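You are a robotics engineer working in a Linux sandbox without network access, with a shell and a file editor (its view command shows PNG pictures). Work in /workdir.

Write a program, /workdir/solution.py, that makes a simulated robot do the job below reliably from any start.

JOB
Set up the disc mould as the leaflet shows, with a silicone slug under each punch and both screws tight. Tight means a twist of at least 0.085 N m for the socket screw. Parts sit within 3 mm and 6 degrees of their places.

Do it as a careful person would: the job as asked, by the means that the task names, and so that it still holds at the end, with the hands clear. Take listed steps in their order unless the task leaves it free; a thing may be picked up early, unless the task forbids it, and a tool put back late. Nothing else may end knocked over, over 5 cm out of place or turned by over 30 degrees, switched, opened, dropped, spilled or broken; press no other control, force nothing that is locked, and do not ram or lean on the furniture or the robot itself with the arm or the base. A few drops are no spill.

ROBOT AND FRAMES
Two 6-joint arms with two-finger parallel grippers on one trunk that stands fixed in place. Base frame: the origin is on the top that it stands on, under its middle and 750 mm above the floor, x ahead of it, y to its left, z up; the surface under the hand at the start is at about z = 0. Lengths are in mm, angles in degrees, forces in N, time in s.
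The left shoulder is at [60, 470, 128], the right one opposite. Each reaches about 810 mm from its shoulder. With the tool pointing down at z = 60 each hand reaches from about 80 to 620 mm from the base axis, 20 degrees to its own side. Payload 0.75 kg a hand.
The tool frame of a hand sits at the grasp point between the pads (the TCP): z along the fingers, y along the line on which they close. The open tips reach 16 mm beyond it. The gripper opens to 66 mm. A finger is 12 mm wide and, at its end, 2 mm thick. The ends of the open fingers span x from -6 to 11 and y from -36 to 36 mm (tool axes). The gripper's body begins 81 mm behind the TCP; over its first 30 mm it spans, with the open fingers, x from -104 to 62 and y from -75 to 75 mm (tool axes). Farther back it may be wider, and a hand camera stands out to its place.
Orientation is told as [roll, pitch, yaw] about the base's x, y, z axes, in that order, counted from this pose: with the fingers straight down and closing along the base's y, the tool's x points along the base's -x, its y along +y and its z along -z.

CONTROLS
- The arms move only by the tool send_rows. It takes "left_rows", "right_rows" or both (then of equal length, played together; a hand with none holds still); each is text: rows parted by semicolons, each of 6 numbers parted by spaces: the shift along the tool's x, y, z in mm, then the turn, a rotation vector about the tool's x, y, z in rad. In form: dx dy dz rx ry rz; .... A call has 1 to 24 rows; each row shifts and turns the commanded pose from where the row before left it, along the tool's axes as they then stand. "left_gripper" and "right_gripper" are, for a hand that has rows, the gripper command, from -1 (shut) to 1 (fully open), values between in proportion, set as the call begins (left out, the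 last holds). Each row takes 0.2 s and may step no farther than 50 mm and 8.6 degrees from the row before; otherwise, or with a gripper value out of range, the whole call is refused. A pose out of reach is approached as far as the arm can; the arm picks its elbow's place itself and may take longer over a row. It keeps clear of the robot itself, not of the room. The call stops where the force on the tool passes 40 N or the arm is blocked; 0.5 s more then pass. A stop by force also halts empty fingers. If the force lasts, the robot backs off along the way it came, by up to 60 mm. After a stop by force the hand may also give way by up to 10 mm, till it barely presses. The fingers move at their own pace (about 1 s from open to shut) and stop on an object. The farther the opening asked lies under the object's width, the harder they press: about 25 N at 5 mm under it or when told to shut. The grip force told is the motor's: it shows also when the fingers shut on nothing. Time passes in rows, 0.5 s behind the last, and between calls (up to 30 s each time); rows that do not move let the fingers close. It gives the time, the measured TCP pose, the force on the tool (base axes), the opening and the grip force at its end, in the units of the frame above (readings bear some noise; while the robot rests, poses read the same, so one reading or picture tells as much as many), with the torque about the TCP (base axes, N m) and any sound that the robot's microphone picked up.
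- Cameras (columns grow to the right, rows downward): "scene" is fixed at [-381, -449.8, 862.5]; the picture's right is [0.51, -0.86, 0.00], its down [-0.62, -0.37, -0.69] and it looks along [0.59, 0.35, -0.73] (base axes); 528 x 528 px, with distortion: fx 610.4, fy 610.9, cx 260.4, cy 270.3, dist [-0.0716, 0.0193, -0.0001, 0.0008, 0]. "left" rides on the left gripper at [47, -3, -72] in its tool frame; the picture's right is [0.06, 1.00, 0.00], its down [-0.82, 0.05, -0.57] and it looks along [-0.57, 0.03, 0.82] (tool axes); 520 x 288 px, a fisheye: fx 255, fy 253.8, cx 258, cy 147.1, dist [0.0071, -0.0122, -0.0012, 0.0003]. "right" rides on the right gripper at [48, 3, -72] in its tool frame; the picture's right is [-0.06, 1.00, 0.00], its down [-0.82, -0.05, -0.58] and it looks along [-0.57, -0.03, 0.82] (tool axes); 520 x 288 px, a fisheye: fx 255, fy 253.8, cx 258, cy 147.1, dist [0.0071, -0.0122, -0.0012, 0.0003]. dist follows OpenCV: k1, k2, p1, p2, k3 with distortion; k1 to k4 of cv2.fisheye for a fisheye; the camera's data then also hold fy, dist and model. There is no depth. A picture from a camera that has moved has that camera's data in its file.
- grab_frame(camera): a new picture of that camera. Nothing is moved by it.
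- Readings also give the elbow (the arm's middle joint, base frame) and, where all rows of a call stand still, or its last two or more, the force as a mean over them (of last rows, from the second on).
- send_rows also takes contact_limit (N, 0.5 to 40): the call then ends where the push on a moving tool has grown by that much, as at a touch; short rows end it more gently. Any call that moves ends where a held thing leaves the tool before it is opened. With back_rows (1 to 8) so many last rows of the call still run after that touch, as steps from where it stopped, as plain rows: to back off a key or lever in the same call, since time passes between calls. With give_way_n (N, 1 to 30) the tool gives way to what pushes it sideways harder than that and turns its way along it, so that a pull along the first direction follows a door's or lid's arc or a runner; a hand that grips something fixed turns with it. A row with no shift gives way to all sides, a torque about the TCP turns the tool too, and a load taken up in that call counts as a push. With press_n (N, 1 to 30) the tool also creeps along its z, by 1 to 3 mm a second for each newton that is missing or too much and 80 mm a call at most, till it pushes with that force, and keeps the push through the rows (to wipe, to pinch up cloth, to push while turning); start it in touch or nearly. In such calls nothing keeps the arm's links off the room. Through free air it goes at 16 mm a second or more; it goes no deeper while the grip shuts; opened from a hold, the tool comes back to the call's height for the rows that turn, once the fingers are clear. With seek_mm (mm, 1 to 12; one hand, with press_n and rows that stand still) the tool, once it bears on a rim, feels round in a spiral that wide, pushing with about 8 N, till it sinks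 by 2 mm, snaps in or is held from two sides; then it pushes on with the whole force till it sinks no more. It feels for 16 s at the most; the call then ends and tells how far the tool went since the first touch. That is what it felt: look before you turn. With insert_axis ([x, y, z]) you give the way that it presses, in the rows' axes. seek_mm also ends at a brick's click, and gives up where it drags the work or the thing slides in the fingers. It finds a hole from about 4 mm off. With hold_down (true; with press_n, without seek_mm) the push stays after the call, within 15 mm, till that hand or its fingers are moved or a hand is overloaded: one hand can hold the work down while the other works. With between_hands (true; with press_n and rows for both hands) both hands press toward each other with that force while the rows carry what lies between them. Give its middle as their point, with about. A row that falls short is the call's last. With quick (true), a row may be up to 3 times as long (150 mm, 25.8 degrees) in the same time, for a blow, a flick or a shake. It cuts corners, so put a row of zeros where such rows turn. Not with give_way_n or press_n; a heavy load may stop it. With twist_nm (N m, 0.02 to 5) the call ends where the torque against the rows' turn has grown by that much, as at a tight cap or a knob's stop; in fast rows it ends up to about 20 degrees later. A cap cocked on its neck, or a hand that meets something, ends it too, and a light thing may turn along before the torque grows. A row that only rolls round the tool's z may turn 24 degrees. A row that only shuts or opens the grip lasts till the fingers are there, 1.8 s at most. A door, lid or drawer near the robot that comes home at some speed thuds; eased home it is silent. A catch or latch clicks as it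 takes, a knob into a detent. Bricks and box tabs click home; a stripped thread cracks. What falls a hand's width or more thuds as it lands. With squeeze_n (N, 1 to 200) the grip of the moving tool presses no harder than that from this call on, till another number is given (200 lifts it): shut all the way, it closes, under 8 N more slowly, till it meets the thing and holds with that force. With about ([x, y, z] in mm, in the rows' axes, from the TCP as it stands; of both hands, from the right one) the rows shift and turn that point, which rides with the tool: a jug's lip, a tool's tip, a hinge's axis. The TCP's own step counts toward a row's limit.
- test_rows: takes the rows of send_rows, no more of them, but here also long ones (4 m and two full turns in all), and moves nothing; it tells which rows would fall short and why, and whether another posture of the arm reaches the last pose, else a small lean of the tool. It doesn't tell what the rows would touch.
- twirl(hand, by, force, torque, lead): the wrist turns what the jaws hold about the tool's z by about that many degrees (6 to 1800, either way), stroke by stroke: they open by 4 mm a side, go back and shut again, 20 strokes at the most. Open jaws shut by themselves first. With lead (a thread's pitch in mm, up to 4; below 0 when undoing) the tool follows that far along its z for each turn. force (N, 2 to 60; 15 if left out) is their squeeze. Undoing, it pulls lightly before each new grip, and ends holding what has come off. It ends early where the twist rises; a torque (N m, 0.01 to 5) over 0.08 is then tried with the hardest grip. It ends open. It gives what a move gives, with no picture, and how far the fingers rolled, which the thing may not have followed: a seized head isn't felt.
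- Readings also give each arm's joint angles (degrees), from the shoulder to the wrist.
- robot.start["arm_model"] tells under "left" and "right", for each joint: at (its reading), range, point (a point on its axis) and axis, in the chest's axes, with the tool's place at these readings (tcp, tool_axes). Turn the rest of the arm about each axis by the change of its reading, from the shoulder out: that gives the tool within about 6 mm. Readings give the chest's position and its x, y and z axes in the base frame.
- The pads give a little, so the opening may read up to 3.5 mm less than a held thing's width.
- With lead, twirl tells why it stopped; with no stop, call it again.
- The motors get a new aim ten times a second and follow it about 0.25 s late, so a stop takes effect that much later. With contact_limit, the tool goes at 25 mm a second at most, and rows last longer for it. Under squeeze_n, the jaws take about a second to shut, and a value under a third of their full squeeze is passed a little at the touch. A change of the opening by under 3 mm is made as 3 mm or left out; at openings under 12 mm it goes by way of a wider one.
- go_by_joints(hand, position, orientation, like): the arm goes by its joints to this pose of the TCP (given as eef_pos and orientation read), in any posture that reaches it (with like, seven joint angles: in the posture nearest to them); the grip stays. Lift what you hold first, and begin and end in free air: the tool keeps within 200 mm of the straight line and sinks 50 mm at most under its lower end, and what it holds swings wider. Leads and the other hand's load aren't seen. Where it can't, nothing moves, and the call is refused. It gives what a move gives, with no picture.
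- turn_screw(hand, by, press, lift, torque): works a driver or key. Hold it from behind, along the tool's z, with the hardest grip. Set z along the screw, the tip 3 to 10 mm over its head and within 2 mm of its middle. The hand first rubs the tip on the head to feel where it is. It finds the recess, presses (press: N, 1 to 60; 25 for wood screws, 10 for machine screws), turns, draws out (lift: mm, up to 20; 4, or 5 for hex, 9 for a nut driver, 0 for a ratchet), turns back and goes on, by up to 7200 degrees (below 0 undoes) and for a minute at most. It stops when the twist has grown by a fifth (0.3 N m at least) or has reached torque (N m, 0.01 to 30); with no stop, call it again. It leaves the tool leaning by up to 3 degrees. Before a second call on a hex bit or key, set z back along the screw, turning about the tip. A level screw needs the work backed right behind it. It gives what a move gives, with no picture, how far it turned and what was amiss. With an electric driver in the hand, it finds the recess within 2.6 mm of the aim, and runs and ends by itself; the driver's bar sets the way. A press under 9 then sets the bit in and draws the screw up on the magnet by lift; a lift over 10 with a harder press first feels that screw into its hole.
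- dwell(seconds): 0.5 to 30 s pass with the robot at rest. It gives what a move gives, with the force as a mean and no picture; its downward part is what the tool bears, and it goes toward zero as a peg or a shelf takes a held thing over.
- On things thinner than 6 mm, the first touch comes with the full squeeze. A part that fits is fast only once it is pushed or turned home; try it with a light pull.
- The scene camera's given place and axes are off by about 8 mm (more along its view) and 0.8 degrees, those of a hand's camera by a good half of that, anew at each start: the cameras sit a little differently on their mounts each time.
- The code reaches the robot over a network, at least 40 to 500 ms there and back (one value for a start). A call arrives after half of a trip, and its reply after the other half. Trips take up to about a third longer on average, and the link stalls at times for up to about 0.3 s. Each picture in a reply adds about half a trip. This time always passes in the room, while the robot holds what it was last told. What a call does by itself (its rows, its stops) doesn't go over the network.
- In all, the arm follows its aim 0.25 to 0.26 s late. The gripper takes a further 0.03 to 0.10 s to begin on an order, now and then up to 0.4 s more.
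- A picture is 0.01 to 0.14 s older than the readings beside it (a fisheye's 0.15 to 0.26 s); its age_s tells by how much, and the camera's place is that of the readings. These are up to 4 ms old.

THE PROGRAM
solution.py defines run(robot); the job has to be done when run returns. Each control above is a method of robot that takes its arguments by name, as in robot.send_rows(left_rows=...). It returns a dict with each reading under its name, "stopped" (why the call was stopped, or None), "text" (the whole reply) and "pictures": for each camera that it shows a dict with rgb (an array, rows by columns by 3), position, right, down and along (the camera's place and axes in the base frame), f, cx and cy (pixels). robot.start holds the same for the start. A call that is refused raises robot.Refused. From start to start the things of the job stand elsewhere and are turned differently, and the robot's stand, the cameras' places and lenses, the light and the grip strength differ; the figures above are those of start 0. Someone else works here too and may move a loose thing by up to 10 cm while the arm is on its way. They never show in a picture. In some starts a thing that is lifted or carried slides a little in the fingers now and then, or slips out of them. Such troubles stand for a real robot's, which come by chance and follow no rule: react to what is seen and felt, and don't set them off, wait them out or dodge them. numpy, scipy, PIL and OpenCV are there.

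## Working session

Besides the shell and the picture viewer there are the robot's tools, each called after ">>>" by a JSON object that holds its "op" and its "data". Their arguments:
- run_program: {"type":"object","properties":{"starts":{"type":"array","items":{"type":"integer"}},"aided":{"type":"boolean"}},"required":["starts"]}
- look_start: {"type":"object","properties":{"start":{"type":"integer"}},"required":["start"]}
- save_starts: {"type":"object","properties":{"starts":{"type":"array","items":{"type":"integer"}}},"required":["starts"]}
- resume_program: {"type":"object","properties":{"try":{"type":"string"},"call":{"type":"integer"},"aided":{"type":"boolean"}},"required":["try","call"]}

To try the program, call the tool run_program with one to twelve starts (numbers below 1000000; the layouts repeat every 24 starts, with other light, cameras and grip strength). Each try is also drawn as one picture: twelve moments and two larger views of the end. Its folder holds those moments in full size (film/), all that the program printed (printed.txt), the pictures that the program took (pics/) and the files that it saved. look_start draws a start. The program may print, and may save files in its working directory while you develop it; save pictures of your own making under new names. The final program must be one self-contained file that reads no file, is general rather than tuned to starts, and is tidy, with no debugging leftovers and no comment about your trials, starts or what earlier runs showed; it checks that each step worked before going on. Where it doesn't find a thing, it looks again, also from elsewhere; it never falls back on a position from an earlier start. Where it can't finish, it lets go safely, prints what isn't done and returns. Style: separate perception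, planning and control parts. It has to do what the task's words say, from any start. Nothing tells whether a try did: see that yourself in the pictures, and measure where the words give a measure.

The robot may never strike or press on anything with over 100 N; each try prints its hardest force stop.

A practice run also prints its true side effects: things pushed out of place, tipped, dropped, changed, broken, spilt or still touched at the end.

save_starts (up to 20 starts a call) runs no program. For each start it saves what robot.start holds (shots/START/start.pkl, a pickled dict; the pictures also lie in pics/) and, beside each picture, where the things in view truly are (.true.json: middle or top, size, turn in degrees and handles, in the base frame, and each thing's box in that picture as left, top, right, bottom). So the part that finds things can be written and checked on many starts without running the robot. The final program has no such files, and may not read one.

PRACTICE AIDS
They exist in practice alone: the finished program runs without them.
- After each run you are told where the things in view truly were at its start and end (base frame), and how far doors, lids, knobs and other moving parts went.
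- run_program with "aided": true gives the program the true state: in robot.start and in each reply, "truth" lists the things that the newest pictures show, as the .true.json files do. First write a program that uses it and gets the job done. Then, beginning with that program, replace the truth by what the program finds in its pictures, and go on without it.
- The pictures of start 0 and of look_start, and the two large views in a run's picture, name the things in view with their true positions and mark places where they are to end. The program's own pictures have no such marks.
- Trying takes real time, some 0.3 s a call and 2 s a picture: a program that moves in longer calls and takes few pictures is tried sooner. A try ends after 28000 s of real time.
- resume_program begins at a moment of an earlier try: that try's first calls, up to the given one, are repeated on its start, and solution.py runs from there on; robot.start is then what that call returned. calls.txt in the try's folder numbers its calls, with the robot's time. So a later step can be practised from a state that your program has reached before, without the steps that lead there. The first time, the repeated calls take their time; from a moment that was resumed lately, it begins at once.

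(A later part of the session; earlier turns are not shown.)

```bash
cd /workdir; ls; cat build.sh; wc -l src/*.py; cat dev/e20.py
```

```text
__pycache__
build.sh
dev
pics
runs
shots
solution.py
src
start0
tmp
#!/bin/bash
# usage: build.sh [dev script]  -> solution.py
cd /workdir
if [ -n "$1" ]; then cat src/[0-8]*.py dev/devlib.py "$1" > solution.py; else cat src/*.py | grep -v '#DEV$' > solution.py; fi
python -m py_compile solution.py && wc -l solution.py
   102 src/00_head.py
   307 src/10_shapes.py
   200 src/20_picture.py
   115 src/22_calib.py
   150 src/24_find.py
   148 src/25_astray.py
   322 src/26_bench.py
    90 src/30_kin.py
    92 src/32_plan.py
   314 src/34_grasp.py
   176 src/50_hand.py
   146 src/52_insert.py
   421 src/60_fitter.py
   139 src/70_job.py
    13 src/90_run.py
  2735 total
RESUME=None
def checkpoint(job,step,trouble):
    robot=job.hands.of['left'].robot;k=leaflet_steps().index(step);robot.tag='%d %s'%(k,step)
    if not trouble and k not in SAVED:
        SAVED.add(k);save_state(job,robot,'state%d.pkl'%k);open('steps.txt','a').write('%d %s call %d\n'%(k,step,robot.n))
        if k==1: note('cal',[job.bench.calibration.errors[h][:8] for h in SIDES]);note([(t.shape.name[:4],t.place[:2].round().tolist()) for t in job.bench.things()])
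        if k%4==1: finish(job,robot)
    if trouble: print(k,str(trouble)[:44])
SAVED=set()
def finish(job,robot): dump(robot,cal=(job.bench.calibration.errors,job.bench.calibration.mounts),B=job.bench.mould and job.bench.mould.pose)
def run(robot):
    import traceback
    robot=Spy(robot);job=Job(robot)
    try:
        if RESUME:
            job=load_state(robot,'/workdir/runs/%s/state%d.pkl'%RESUME)
        prepare(job,robot)
        try: job.work()
        except Trouble as e: note('END',e);print('END',robot.tag,str(e)[:60])
        job.stand_down();print('open',len(job.open_steps))
    except Exception: note(traceback.format_exc());print('CRASH',robot.tag)
    finally: finish(job,robot)
def prepare(job,robot): pass
```

```bash
cd /workdir; ./build.sh dev/e20.py; cat dev/devlib.py | head -80; grep -n "truth" src/*.py
```

```text
2788 solution.py


# ---- dev only ----
import pickle
np.set_printoptions(precision=2,suppress=True,linewidth=200)
LOG=[];TXT=[]
def note(*a): TXT.append('%4d '%(LOG[-1]['n'] if LOG else 0)+' '.join(str(x) for x in a))
class Spy:
    def __init__(s,robot): s._r=robot;s.start=robot.start;s.Refused=robot.Refused;s.last=robot.start;s.n=0;s.tag=''
    def __getattr__(s,name):
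        f=getattr(s._r,name)
        def g(**k):
            r=f(**k);s.n+=1
            if name=='grab_frame': LOG.append(dict(kind='pic',n=s.n,tag=s.tag,h=k['camera'],r=s.last,pic=r['pictures'][k['camera']],truth=r.get('truth')))
            else:
                rr={a:b for a,b in r.items() if a!='pictures'};LOG.append(dict(kind=name,n=s.n,k=k,r=rr,tag=s.tag))
                if name!='test_rows': s.last=rr
            return r
        return g
def dump(robot,**extra):
    pickle.dump(dict(log=LOG,start=robot.start,**extra),open('log.pkl','wb'));open('notes.txt','w').write('\n'.join(TXT)+'\n')
def tpose(t): return flat_pose(t['centre'][0],t['centre'][1],t['yaw'],t['foot_top_z'][0])
def nominal_mount(start,h):
    p=start['pictures'][h];return inv(read_pose(start,h))@pose(p['position'],Rotation.from_matrix(np.c_[p['right'],p['down'],p['along']]).as_matrix())
DEG=np.array([1,1,1,57.3,57.3,57.3])
NAMES={'cavity insert':INSERT,'retainer plate':RETAINER,'press plate':PRESS_PLATE,'brass punch':PUNCH,'silicone slug':SLUG,'socket screw':SCREW,'guide pillar':PILLAR,'stem thermometer':THERMOMETER,'mould bolster':BOLSTER}
def true_of(seat,bench):
    T=next((e['truth'] for e in LOG[::-1] if e['kind']=='pic'),None) or [];p=carry(bench.mould.pose,(*seat.place,0))
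    return [(t['foot_top_z'],t['tilt'],t['yaw']) for t in T if NAMES.get(t['name']) is seat.shape and norm(t['centre'][:2]-p[:2])<17]
def _fixed():
    d={k:v for k,v in globals().items() if isinstance(v,(Round,Block))}
    d.update({'seat%d'%k:m for k,m in enumerate(SEATS)});return d
CLASSES=lambda:{k:v for k,v in globals().items() if isinstance(v,type) and v.__module__==__name__}
def save_state(F,robot,name):
    ids={id(v):k for k,v in {**_fixed(),**CLASSES()}.items()};ids[id(robot)]='robot'
    class P(pickle.Pickler):
        def persistent_id(s,o): return ids.get(id(o))
    with open(name,'wb') as f:P(f).dump(F)
def load_state(robot,name):
    d={**_fixed(),**CLASSES(),'robot':robot}
    class U(pickle.Unpickler):
        def persistent_load(s,k): return d[k]
    return U(open(name,'rb')).load()
```

>>> {"op": "run_program", "data": {"starts": [41,42,43,44,45,46,47,48,49,50,51,52], "aided": true}}

```text
start 41: the program ran to its end; ended at 1732 s after 1077 calls; force stops 0; side effects: none; picture: runs/034_start41/film.png
truly, at the start (base frame, mm): mould bolster middle [179.0, -46.0, 14.0], turned -68.0 degrees; cavity insert middle [77.0, 105.0, 20.0], turned -96.0 degrees; silicone slug middle [180.0, -187.0, 6.0], turned -82.0 degrees; brass punch middle [72.0, -250.0, 14.0], turned -91.0 degrees; cavity insert middle [18.0, 143.0, 20.0], turned -76.0 degrees; silicone slug middle [115.0, -242.0, 6.0], turned -63.0 degrees; brass punch middle [138.0, -182.0, 14.0], turned -74.0 degrees; cavity insert middle [12.0, 262.0, 20.0], turned -111.0 degrees; silicone slug middle [109.0, -301.0, 6.0], turned -113.0 degrees; brass punch middle [155.0, -287.0, 14.0], turned -88.0 degrees; retainer plate middle [168.0, 206.0, 6.0], turned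 -109.0 degrees; press plate middle [276.0, 190.0, 6.0], turned -92.0 degrees; guide pillar middle [285.0, -285.0, 44.0], turned -96.0 degrees; guide pillar middle [280.0, -334.0, 44.0], turned -96.0 degrees; stem thermometer middle [273.0, -392.0, 28.0], turned -96.0 degrees; socket screw middle [294.0, -195.0, 26.0], turned -96.0 degrees
truly, at the end (base frame, mm): mould bolster middle [179.0, -46.0, 14.0], turned -68.0 degrees; retainer plate middle [175.0, -34.0, 34.0], turned -69.0 degrees; press plate middle [174.0, -35.0, 74.0], turned -68.0 degrees; guide pillar middle [162.0, 33.0, 50.0], turned -59.0 degrees; guide pillar middle [187.0, -103.0, 50.0], turned -45.0 degrees; stem thermometer middle [212.0, -128.0, 34.0], turned -30.0 degrees; pin holder middle [284.0, -295.0, 13.0], turned -96.0 degrees; key rest middle [3.0, -286.0, 8.0], turned -70.0 degrees; hex key middle [-3.0, -267.0, 19.0], turned -70.0 degrees; leaflet middle [475.0, -88.0, 133.0], turned -80.0 degrees
13 this grasp of the slug does not suit its sea
open 0

start 42: the program ran to its end; ended at 1842 s after 1371 calls; force stops 0; side effects: none; picture: runs/034_start42/film.png
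truly, at the start (base frame, mm): mould bolster middle [164.0, 2.0, 14.0], turned -77.0 degrees; cavity insert middle [53.0, 135.0, 20.0], turned -109.0 degrees; silicone slug middle [137.0, -148.0, 6.0], turned -93.0 degrees; brass punch middle [78.0, -52.0, 14.0], turned -99.0 degrees; cavity insert middle [0.0, 231.0, 20.0], turned -119.0 degrees; silicone slug middle [137.0, -195.0, 6.0], turned -120.0 degrees; brass punch middle [43.0, -217.0, 14.0], turned -94.0 degrees; cavity insert middle [-57.0, 239.0, 20.0], turned -94.0 degrees; silicone slug middle [179.0, -324.0, 6.0], turned -98.0 degrees; brass punch middle [79.0, -314.0, 14.0], turned -93.0 degrees; retainer plate middle [80.0, 268.0, 6.0], turned -95.0 degrees; press plate middle [211.0, 266.0, 6.0], turned -106.0 degrees; guide pillar middle [243.0, -263.0, 44.0], turned -92.0 degrees; guide pillar middle [241.0, -313.0, 44.0], turned -92.0 degrees; stem thermometer middle [240.0, -371.0, 28.0], turned -92.0 degrees; socket screw middle [246.0, -173.0, 26.0], turned -92.0 degrees
truly, at the end (base frame, mm): mould bolster middle [165.0, 1.0, 14.0], turned -77.0 degrees; retainer plate middle [162.0, 12.0, 34.0], turned -77.0 degrees; press plate middle [162.0, 11.0, 74.0], turned -77.0 degrees; guide pillar middle [160.0, 82.0, 50.0], turned -64.0 degrees; guide pillar middle [165.0, -57.0, 50.0], turned -65.0 degrees; stem thermometer middle [185.0, -84.0, 34.0], turned -64.0 degrees; socket screw middle [134.0, 76.0, 33.0], turned -49.0 degrees; pin holder middle [242.0, -273.0, 13.0], turned -92.0 degrees; leaflet middle [410.0, 132.0, 133.0], turned -92.0 degrees; key rest middle [-38.0, -199.0, 8.0], turned -108.0 degrees; hex key middle [-31.0, -180.0, 19.0], turned -108.0 degrees
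13 this grasp of the slug does not suit its sea
open 0

start 43: the program ran to its end; ended at 1634 s after 1217 calls; force stops 0; side effects: none; picture: runs/034_start43/film.png
truly, at the start (base frame, mm): mould bolster middle [161.0, -43.0, 14.0], turned -74.0 degrees; cavity insert middle [-3.0, 111.0, 20.0], turned -126.0 degrees; silicone slug middle [271.0, -154.0, 6.0], turned -58.0 degrees; brass punch middle [136.0, -179.0, 14.0], turned -110.0 degrees; cavity insert middle [64.0, 136.0, 20.0], turned -81.0 degrees; silicone slug middle [186.0, -173.0, 6.0], turned -92.0 degrees; brass punch middle [74.0, -285.0, 14.0], turned -57.0 degrees; cavity insert middle [71.0, 256.0, 20.0], turned -117.0 degrees; silicone slug middle [152.0, -359.0, 6.0], turned -108.0 degrees; brass punch middle [77.0, -342.0, 14.0], turned -74.0 degrees; retainer plate middle [160.0, 186.0, 6.0], turned -72.0 degrees; press plate middle [349.0, 59.0, 6.0], turned -90.0 degrees; guide pillar middle [285.0, -323.0, 44.0], turned -78.0 degrees; guide pillar middle [295.0, -372.0, 44.0], turned -78.0 degrees; stem thermometer middle [307.0, -429.0, 28.0], turned -78.0 degrees; socket screw middle [267.0, -235.0, 26.0], turned -78.0 degrees
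truly, at the end (base frame, mm): mould bolster middle [161.0, -43.0, 14.0], turned -74.0 degrees; retainer plate middle [158.0, -31.0, 34.0], turned -75.0 degrees; press plate middle [157.0, -33.0, 74.0], turned -75.0 degrees; guide pillar middle [152.0, 37.0, 50.0], turned -70.0 degrees; guide pillar middle [163.0, -101.0, 50.0], turned -25.0 degrees; stem thermometer middle [185.0, -127.0, 34.0], turned 12.0 degrees; pin holder middle [287.0, -333.0, 13.0], turned -78.0 degrees; stock carton middle [547.0, 411.0, 50.0], turned -93.0 degrees; key rest middle [9.0, -185.0, 8.0], turned -112.0 degrees; hex key middle [17.0, -166.0, 19.0], turned -112.0 degrees; leaflet middle [498.0, 46.0, 133.0], turned -93.0 degrees
2 the insert is not where it was
4 the left arm was stopped in row 6 (left hand
13 this grasp of the slug does not suit its sea
16 this grasp of the punch does not suit its se
open 0

start 44: the program ran to its end; ended at 1863 s after 1348 calls; force stops 1, the hardest at 40 N; side effects: none; picture: runs/034_start44/film.png
truly, at the start (base frame, mm): mould bolster middle [191.0, -20.0, 14.0], turned -66.0 degrees; cavity insert middle [27.0, 81.0, 20.0], turned -69.0 degrees; silicone slug middle [149.0, -156.0, 6.0], turned -124.0 degrees; brass punch middle [119.0, -217.0, 14.0], turned -94.0 degrees; cavity insert middle [-2.0, 184.0, 20.0], turned -114.0 degrees; silicone slug middle [169.0, -264.0, 6.0], turned -95.0 degrees; brass punch middle [45.0, -286.0, 14.0], turned -78.0 degrees; cavity insert middle [-21.0, 240.0, 20.0], turned -87.0 degrees; silicone slug middle [173.0, -360.0, 6.0], turned -59.0 degrees; brass punch middle [90.0, -263.0, 14.0], turned -97.0 degrees; retainer plate middle [131.0, 230.0, 6.0],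 turned -86.0 degrees; press plate middle [279.0, 207.0, 6.0], turned -80.0 degrees; guide pillar middle [282.0, -307.0, 44.0], turned -102.0 degrees; guide pillar middle [271.0, -356.0, 44.0], turned -102.0 degrees; stem thermometer middle [259.0, -413.0, 28.0], turned -102.0 degrees; socket screw middle [301.0, -219.0, 26.0], turned -102.0 degrees
truly, at the end (base frame, mm): mould bolster middle [192.0, -19.0, 14.0], turned -66.0 degrees; retainer plate middle [187.0, -7.0, 34.0], turned -66.0 degrees; press plate middle [188.0, -9.0, 74.0], turned -66.0 degrees; guide pillar middle [171.0, 59.0, 50.0], turned -63.0 degrees; guide pillar middle [203.0, -75.0, 50.0], turned -48.0 degrees; stem thermometer middle [228.0, -98.0, 34.0], turned -18.0 degrees; pin holder middle [279.0, -317.0, 13.0], turned -102.0 degrees; leaflet middle [464.0, -118.0, 133.0], turned -89.0 degrees; key rest middle [38.0, -194.0, 8.0], turned -65.0 degrees; hex key middle [30.0, -175.0, 19.0], turned -65.0 degrees; stock carton middle [547.0, 411.0, 50.0], turned -93.0 degrees
11 this grasp of the slug does not suit its sea
11 the fingers have missed the slug
11 the fingers have missed the slug
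11 the fingers have missed the slug
11 the fingers have missed the slug
11 the fingers have missed the slug
11 the fingers have missed the slug
13 this grasp of the slug does not suit its sea
15 the punch is not where it was
16 this grasp of the punch does not suit its se
open 0

start 45: the program ran to its end; ended at 1396 s after 1109 calls; force stops 0; side effects: none; picture: runs/034_start45/film.png
truly, at the start (base frame, mm): mould bolster middle [165.0, 15.0, 14.0], turned -63.0 degrees; cavity insert middle [53.0, 69.0, 20.0], turned -68.0 degrees; silicone slug middle [330.0, -107.0, 6.0], turned -63.0 degrees; brass punch middle [29.0, -80.0, 14.0], turned -53.0 degrees; silicone slug middle [161.0, -269.0, 6.0], turned -105.0 degrees; brass punch middle [35.0, -181.0, 14.0], turned -65.0 degrees; cavity insert middle [-8.0, 318.0, 20.0], turned -53.0 degrees; silicone slug middle [183.0, -157.0, 6.0], turned -57.0 degrees; brass punch middle [94.0, -175.0, 14.0], turned -114.0 degrees; retainer plate middle [152.0, 227.0, 6.0], turned -85.0 degrees; press plate middle [256.0, 264.0, 6.0], turned -80.0 degrees; guide pillar middle [295.0, -255.0, 44.0], turned -104.0 degrees; guide pillar middle [283.0, -303.0, 44.0], turned -104.0 degrees; stem thermometer middle [268.0, -360.0, 28.0], turned -104.0 degrees; socket screw middle [317.0, -168.0, 26.0], turned -104.0 degrees; socket screw middle [307.0, -208.0, 26.0], turned -104.0 degrees
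truly, at the end (base frame, mm): mould bolster middle [165.0, 15.0, 14.0], turned -63.0 degrees; retainer plate middle [160.0, 26.0, 34.0], turned -64.0 degrees; press plate middle [161.0, 25.0, 74.0], turned -64.0 degrees; guide pillar middle [142.0, 92.0, 50.0], turned -61.0 degrees; guide pillar middle [179.0, -41.0, 50.0], turned -47.0 degrees; stem thermometer middle [205.0, -62.0, 34.0], turned -50.0 degrees; pin holder middle [292.0, -265.0, 13.0], turned -104.0 degrees; hex key middle [69.0, -268.0, 19.0], turned -107.0 degrees; key rest middle [64.0, -287.0, 8.0], turned -107.0 degrees; stock carton middle [547.0, 461.0, 50.0], turned -93.0 degrees; leaflet middle [467.0, -15.0, 133.0], turned -89.0 degrees
open 0

start 46: the program ran to its end; ended at 1378 s after 1097 calls; force stops 0; side effects: none; picture: runs/034_start46/film.png
truly, at the start (base frame, mm): mould bolster middle [155.0, -55.0, 14.0], turned -115.0 degrees; cavity insert middle [80.0, 103.0, 20.0], turned -56.0 degrees; silicone slug middle [247.0, -195.0, 6.0], turned -78.0 degrees; cavity insert middle [9.0, 187.0, 20.0], turned -114.0 degrees; silicone slug middle [251.0, -295.0, 6.0], turned -52.0 degrees; brass punch middle [146.0, -249.0, 14.0], turned -111.0 degrees; cavity insert middle [14.0, 277.0, 20.0], turned -119.0 degrees; silicone slug middle [195.0, -382.0, 6.0], turned -83.0 degrees; brass punch middle [146.0, -347.0, 14.0], turned -58.0 degrees; retainer plate middle [150.0, 147.0, 6.0], turned -93.0 degrees; press plate middle [315.0, 110.0, 6.0], turned -81.0 degrees; guide pillar middle [320.0, -290.0, 44.0], turned -85.0 degrees; guide pillar middle [325.0, -340.0, 44.0], turned -85.0 degrees; stem thermometer middle [331.0, -398.0, 28.0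], turned -85.0 degrees; socket screw middle [312.0, -201.0, 26.0], turned -85.0 degrees; socket screw middle [316.0, -243.0, 26.0], turned -85.0 degrees
truly, at the end (base frame, mm): mould bolster middle [155.0, -55.0, 14.0], turned -115.0 degrees; cavity insert middle [176.0, -12.0, 30.0], turned -48.0 degrees; cavity insert middle [145.0, -77.0, 30.0], turned -99.0 degrees; cavity insert middle [161.0, -45.0, 30.0], turned -102.0 degrees; retainer plate middle [160.0, -44.0, 34.0], turned -115.0 degrees; press plate middle [162.0, -47.0, 74.0], turned -115.0 degrees; guide pillar middle [202.0, 11.0, 50.0], turned -95.0 degrees; guide pillar middle [120.0, -101.0, 50.0], turned -64.0 degrees; stem thermometer middle [118.0, -135.0, 34.0], turned -35.0 degrees; socket screw middle [178.0, 23.0, 33.0], turned -72.0 degrees; socket screw middle [143.0, -111.0, 33.0], turned -84.0 degrees; pin holder middle [321.0, -300.0, 13.0], turned -85.0 degrees; key rest middle [29.0, -299.0, 8.0], turned -86.0 degrees; hex key middle [28.0, -279.0, 19.0], turned -86.0 degrees; leaflet middle [498.0, 33.0, 133.0], turned -86.0 degrees
13 this grasp of the slug does not suit its sea
open 0

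start 47: the program ran to its end; ended at 1573 s after 1265 calls; force stops 1, the hardest at 40 N; side effects: none; picture: runs/034_start47/film.png
truly, at the start (base frame, mm): mould bolster middle [208.0, -33.0, 14.0], turned -88.0 degrees; cavity insert middle [18.0, 98.0, 20.0], turned -65.0 degrees; silicone slug middle [159.0, -245.0, 6.0], turned -114.0 degrees; brass punch middle [118.0, -168.0, 14.0], turned -95.0 degrees; cavity insert middle [115.0, 62.0, 20.0], turned -119.0 degrees; silicone slug middle [204.0, -210.0, 6.0], turned -71.0 degrees; brass punch middle [2.0, -283.0, 14.0], turned -109.0 degrees; cavity insert middle [68.0, 301.0, 20.0], turned -85.0 degrees; silicone slug middle [164.0, -367.0, 6.0], turned -69.0 degrees; brass punch middle [141.0, -322.0, 14.0], turned -123.0 degrees; retainer plate middle [162.0, 195.0, 6.0], turned -85.0 degrees; press plate middle [303.0, 137.0, 6.0], turned -90.0 degrees; guide pillar middle [272.0, -294.0, 44.0], turned -83.0 degrees; guide pillar middle [278.0, -344.0, 44.0], turned -83.0 degrees; stem thermometer middle [285.0, -401.0, 28.0], turned -83.0 degrees; socket screw middle [262.0, -205.0, 26.0], turned -83.0 degrees
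truly, at the end (base frame, mm): mould bolster middle [208.0, -33.0, 14.0], turned -88.0 degrees; cavity insert middle [206.0, 14.0, 30.0], turned -76.0 degrees; cavity insert middle [207.0, -22.0, 30.0], turned -85.0 degrees; cavity insert middle [208.0, -58.0, 30.0], turned -70.0 degrees; retainer plate middle [207.0, -22.0, 34.0], turned -89.0 degrees; press plate middle [207.0, -24.0, 74.0], turned -89.0 degrees; guide pillar middle [218.0, 46.0, 50.0], turned -70.0 degrees; guide pillar middle [196.0, -91.0, 50.0], turned -32.0 degrees; stem thermometer middle [211.0, -122.0, 34.0], turned -7.0 degrees; socket screw middle [192.0, 46.0, 33.0], turned 54.0 degrees; pin holder middle [273.0, -304.0, 13.0], turned -83.0 degrees; key rest middle [68.0, -284.0, 8.0], turned -78.0 degrees; hex key middle [64.0, -265.0, 19.0], turned -78.0 degrees; stock carton middle [547.0, 411.0, 50.0], turned -93.0 degrees; leaflet middle [486.0, 38.0, 133.0], turned -101.0 degrees
11 this grasp of the slug does not suit its sea
13 the fingers do not get to the slug
13 the fingers have missed the slug
13 the fingers do not get to the slug
13 this grasp of the slug does not suit its sea
13 this grasp of the slug does not suit its sea
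13 this grasp of the slug does not suit its sea
open 0

start 48: the program ran to its end; ended at 2007 s after 1284 calls; force stops 0; side effects: none; picture: runs/034_start48/film.png
truly, at the start (base frame, mm): mould bolster middle [206.0, -31.0, 14.0], turned -53.0 degrees; cavity insert middle [71.0, 120.0, 20.0], turned -108.0 degrees; silicone slug middle [161.0, -240.0, 6.0], turned -119.0 degrees; brass punch middle [105.0, -194.0, 14.0], turned -66.0 degrees; cavity insert middle [74.0, 179.0, 20.0], turned -60.0 degrees; silicone slug middle [193.0, -302.0, 6.0], turned -57.0 degrees; brass punch middle [99.0, -280.0, 14.0], turned -79.0 degrees; cavity insert middle [108.0, 298.0, 20.0], turned -103.0 degrees; silicone slug middle [179.0, -339.0, 6.0], turned -87.0 degrees; brass punch middle [178.0, -400.0, 14.0], turned -81.0 degrees; retainer plate middle [176.0, 216.0, 6.0], turned -89.0 degrees; press plate middle [280.0, 218.0, 6.0], turned -115.0 degrees; guide pillar middle [257.0, -312.0, 44.0], turned -88.0 degrees; guide pillar middle [259.0, -362.0, 44.0], turned -88.0 degrees; stem thermometer middle [262.0, -420.0, 28.0], turned -88.0 degrees; socket screw middle [253.0, -222.0, 26.0], turned -88.0 degrees
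truly, at the end (base frame, mm): mould bolster middle [206.0, -31.0, 14.0], turned -53.0 degrees; retainer plate middle [199.0, -22.0, 34.0], turned -53.0 degrees; press plate middle [198.0, -22.0, 74.0], turned -53.0 degrees; guide pillar middle [169.0, 41.0, 50.0], turned -36.0 degrees; guide pillar middle [229.0, -84.0, 50.0], turned -51.0 degrees; stem thermometer middle [259.0, -101.0, 34.0], turned 25.0 degrees; socket screw middle [250.0, -68.0, 33.0], turned -106.0 degrees; socket screw middle [148.0, 26.0, 33.0], turned -66.0 degrees; pin holder middle [257.0, -322.0, 13.0], turned -88.0 degrees; leaflet middle [440.0, -162.0, 133.0], turned -97.0 degrees; key rest middle [30.0, -193.0, 8.0], turned -83.0 degrees; hex key middle [28.0, -173.0, 19.0], turned -83.0 degrees
2 the insert is not where it was
12 this grasp of the slug does not suit its sea
13 this grasp of the slug does not suit its sea
open 0

start 49: the program ran to its end; ended at 2366 s after 1356 calls; force stops 1, the hardest at 51 N; side effects: none; picture: runs/034_start49/film.png
truly, at the start (base frame, mm): mould bolster middle [148.0, -19.0, 14.0], turned -93.0 degrees; cavity insert middle [8.0, 84.0, 20.0], turned -85.0 degrees; silicone slug middle [157.0, -190.0, 6.0], turned -99.0 degrees; brass punch middle [65.0, -106.0, 14.0], turned -105.0 degrees; cavity insert middle [-27.0, 186.0, 20.0], turned -94.0 degrees; silicone slug middle [218.0, -118.0, 6.0], turned -94.0 degrees; brass punch middle [92.0, -222.0, 14.0], turned -58.0 degrees; cavity insert middle [72.0, 352.0, 20.0], turned -115.0 degrees; silicone slug middle [146.0, -276.0, 6.0], turned -98.0 degrees; brass punch middle [78.0, -315.0, 14.0], turned -102.0 degrees; retainer plate middle [86.0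, 232.0, 6.0], turned -106.0 degrees; press plate middle [195.0, 223.0, 6.0], turned -107.0 degrees; guide pillar middle [221.0, -258.0, 44.0], turned -94.0 degrees; guide pillar middle [217.0, -308.0, 44.0], turned -94.0 degrees; stem thermometer middle [213.0, -366.0, 28.0], turned -94.0 degrees; socket screw middle [224.0, -210.0, 26.0], turned -94.0 degrees
truly, at the end (base frame, mm): mould bolster middle [149.0, -21.0, 14.0], turned -93.0 degrees; retainer plate middle [149.0, -9.0, 34.0], turned -93.0 degrees; press plate middle [149.0, -10.0, 74.0], turned -94.0 degrees; guide pillar middle [166.0, 58.0, 50.0], turned -127.0 degrees; guide pillar middle [132.0, -76.0, 50.0], turned -69.0 degrees; stem thermometer middle [144.0, -108.0, 34.0], turned -101.0 degrees; pin holder middle [220.0, -268.0, 13.0], turned -94.0 degrees; leaflet middle [384.0, 117.0, 133.0], turned -91.0 degrees; stock carton middle [497.0, 461.0, 50.0], turned -93.0 degrees; key rest middle [-10.0, -215.0, 8.0], turned -110.0 degrees; hex key middle [-3.0, -196.0, 19.0], turned -110.0 degrees
6 the fingers find no screw's head
5 the screw is not home
7 the fingers do not get to the screw
7 the fingers do not get to the screw
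7 this grasp of the screw does not suit its se
13 this grasp of the slug does not suit its sea
17 the pillar is not home
17 the pillar is not home
open 0

start 50: the program ran to its end; ended at 1384 s after 1064 calls; force stops 0; side effects: none; picture: runs/034_start50/film.png
truly, at the start (base frame, mm): mould bolster middle [136.0, -58.0, 14.0], turned -81.0 degrees; cavity insert middle [29.0, 103.0, 20.0], turned -113.0 degrees; silicone slug middle [322.0, -92.0, 6.0], turned -83.0 degrees; brass punch middle [132.0, -233.0, 14.0], turned -115.0 degrees; cavity insert middle [61.0, 173.0, 20.0], turned -102.0 degrees; silicone slug middle [193.0, -267.0, 6.0], turned -107.0 degrees; brass punch middle [151.0, -295.0, 14.0], turned -96.0 degrees; cavity insert middle [3.0, 203.0, 20.0], turned -97.0 degrees; silicone slug middle [177.0, -344.0, 6.0], turned -75.0 degrees; brass punch middle [104.0, -317.0, 14.0], turned -90.0 degrees; retainer plate middle [156.0, 231.0, 6.0], turned -65.0 degrees; press plate middle [285.0, 152.0, 6.0], turned -86.0 degrees; guide pillar middle [296.0, -321.0, 44.0], turned -77.0 degrees; guide pillar middle [308.0, -370.0, 44.0], turned -77.0 degrees; stem thermometer middle [321.0, -427.0, 28.0], turned -77.0 degrees; socket screw middle [275.0, -234.0, 26.0], turned -77.0 degrees
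truly, at the end (base frame, mm): mould bolster middle [136.0, -58.0, 14.0], turned -81.0 degrees; retainer plate middle [134.0, -47.0, 34.0], turned -82.0 degrees; press plate middle [134.0, -48.0, 74.0], turned -81.0 degrees; guide pillar middle [137.0, 22.0, 50.0], turned -67.0 degrees; guide pillar middle [132.0, -116.0, 50.0], turned -24.0 degrees; stem thermometer middle [150.0, -144.0, 34.0], turned 7.0 degrees; socket screw middle [111.0, 19.0, 33.0], turned -58.0 degrees; socket screw middle [157.0, -111.0, 33.0], turned -88.0 degrees; pin holder middle [299.0, -331.0, 13.0], turned -77.0 degrees; key rest middle [29.0, -247.0, 8.0], turned -57.0 degrees; hex key middle [18.0, -230.0, 19.0], turned -57.0 degrees; leaflet middle [495.0, 7.0, 133.0], turned -87.0 degrees
13 this grasp of the slug does not suit its sea
open 0

start 51: the program ran to its end; ended at 1993 s after 1402 calls; force stops 0; side effects: none; picture: runs/034_start51/film.png
truly, at the start (base frame, mm): mould bolster middle [152.0, -58.0, 14.0], turned -79.0 degrees; cavity insert middle [29.0, 114.0, 20.0], turned -80.0 degrees; silicone slug middle [193.0, -191.0, 6.0], turned -109.0 degrees; brass punch middle [22.0, -127.0, 14.0], turned -117.0 degrees; cavity insert middle [4.0, 195.0, 20.0], turned -90.0 degrees; silicone slug middle [167.0, -276.0, 6.0], turned -101.0 degrees; brass punch middle [142.0, -230.0, 14.0], turned -95.0 degrees; cavity insert middle [34.0, 284.0, 20.0], turned -109.0 degrees; silicone slug middle [276.0, -374.0, 6.0], turned -81.0 degrees; brass punch middle [116.0, -322.0, 14.0], turned -86.0 degrees; retainer plate middle [128.0, 193.0, 6.0], turned -105.0 degrees; press plate middle [272.0, 227.0, 6.0], turned -119.0 degrees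; guide pillar middle [263.0, -197.0, 44.0], turned -98.0 degrees; guide pillar middle [257.0, -247.0, 44.0], turned -98.0 degrees; stem thermometer middle [249.0, -305.0, 28.0], turned -98.0 degrees; socket screw middle [275.0, -108.0, 26.0], turned -98.0 degrees
truly, at the end (base frame, mm): mould bolster middle [152.0, -58.0, 14.0], turned -79.0 degrees; cavity insert middle [143.0, -10.0, 30.0], turned -94.0 degrees; brass punch middle [143.0, -10.0, 54.0], turned -117.0 degrees; cavity insert middle [156.0, -82.0, 30.0], turned -66.0 degrees; brass punch middle [150.0, -45.0, 54.0], turned -99.0 degrees; cavity insert middle [150.0, -46.0, 30.0], turned -82.0 degrees; brass punch middle [156.0, -82.0, 54.0], turned -61.0 degrees; retainer plate middle [150.0, -46.0, 34.0], turned -79.0 degrees; press plate middle [148.0, -45.0, 74.0], turned -79.0 degrees; guide pillar middle [150.0, 23.0, 50.0], turned -69.0 degrees; guide pillar middle [149.0, -115.0, 50.0], turned -71.0 degrees; stem thermometer middle [169.0, -144.0, 34.0], turned -86.0 degrees; socket screw middle [124.0, 18.0, 33.0], turned -72.0 degrees; pin holder middle [262.0, -207.0, 13.0], turned -98.0 degrees; key rest middle [16.0, -295.0, 8.0], turned -103.0 degrees; hex key middle [20.0, -275.0, 19.0], turned -103.0 degrees
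11 this grasp of the slug does not suit its sea
14 the punch has turned in the fingers
14 the punch is not home
open 0

start 52: the program ran to its end; ended at 1511 s after 1188 calls; force stops 0; side effects: none; picture: runs/034_start52/film.png
truly, at the start (base frame, mm): mould bolster middle [190.0, -39.0, 14.0], turned -77.0 degrees; cavity insert middle [-5.0, 119.0, 20.0], turned -94.0 degrees; silicone slug middle [154.0, -258.0, 6.0], turned -85.0 degrees; brass punch middle [95.0, -199.0, 14.0], turned -80.0 degrees; cavity insert middle [61.0, 94.0, 20.0], turned -80.0 degrees; silicone slug middle [94.0, -247.0, 6.0], turned -107.0 degrees; brass punch middle [108.0, -292.0, 14.0], turned -63.0 degrees; cavity insert middle [-5.0, 166.0, 20.0], turned -90.0 degrees; silicone slug middle [204.0, -312.0, 6.0], turned -122.0 degrees; brass punch middle [125.0, -354.0, 14.0], turned -83.0 degrees; retainer plate middle [135.0, 227.0, 6.0], turned -96.0 degrees; press plate middle [238.0, 187.0, 6.0], turned -110.0 degrees; guide pillar middle [301.0, -295.0, 44.0], turned -87.0 degrees; guide pillar middle [304.0, -345.0, 44.0], turned -87.0 degrees; stem thermometer middle [307.0, -403.0, 28.0], turned -87.0 degrees; socket screw middle [296.0, -206.0, 26.0], turned -87.0 degrees
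truly, at the end (base frame, mm): mould bolster middle [190.0, -38.0, 14.0], turned -77.0 degrees; retainer plate middle [188.0, -26.0, 34.0], turned -77.0 degrees; press plate middle [188.0, -28.0, 74.0], turned -77.0 degrees; guide pillar middle [185.0, 42.0, 50.0], turned -73.0 degrees; guide pillar middle [191.0, -96.0, 50.0], turned -44.0 degrees; stem thermometer middle [211.0, -123.0, 34.0], turned 2.0 degrees; pin holder middle [302.0, -305.0, 13.0], turned -87.0 degrees; key rest middle [13.0, -220.0, 8.0], turned -61.0 degrees; hex key middle [3.0, -203.0, 19.0], turned -61.0 degrees; leaflet middle [465.0, 85.0, 133.0], turned -81.0 degrees
16 the fingers do not get to the punch
16 the fingers do not get to the punch
16 the fingers do not get to the punch
16 the fingers do not get to the punch
16 the fingers do not get to the punch
open 0
```

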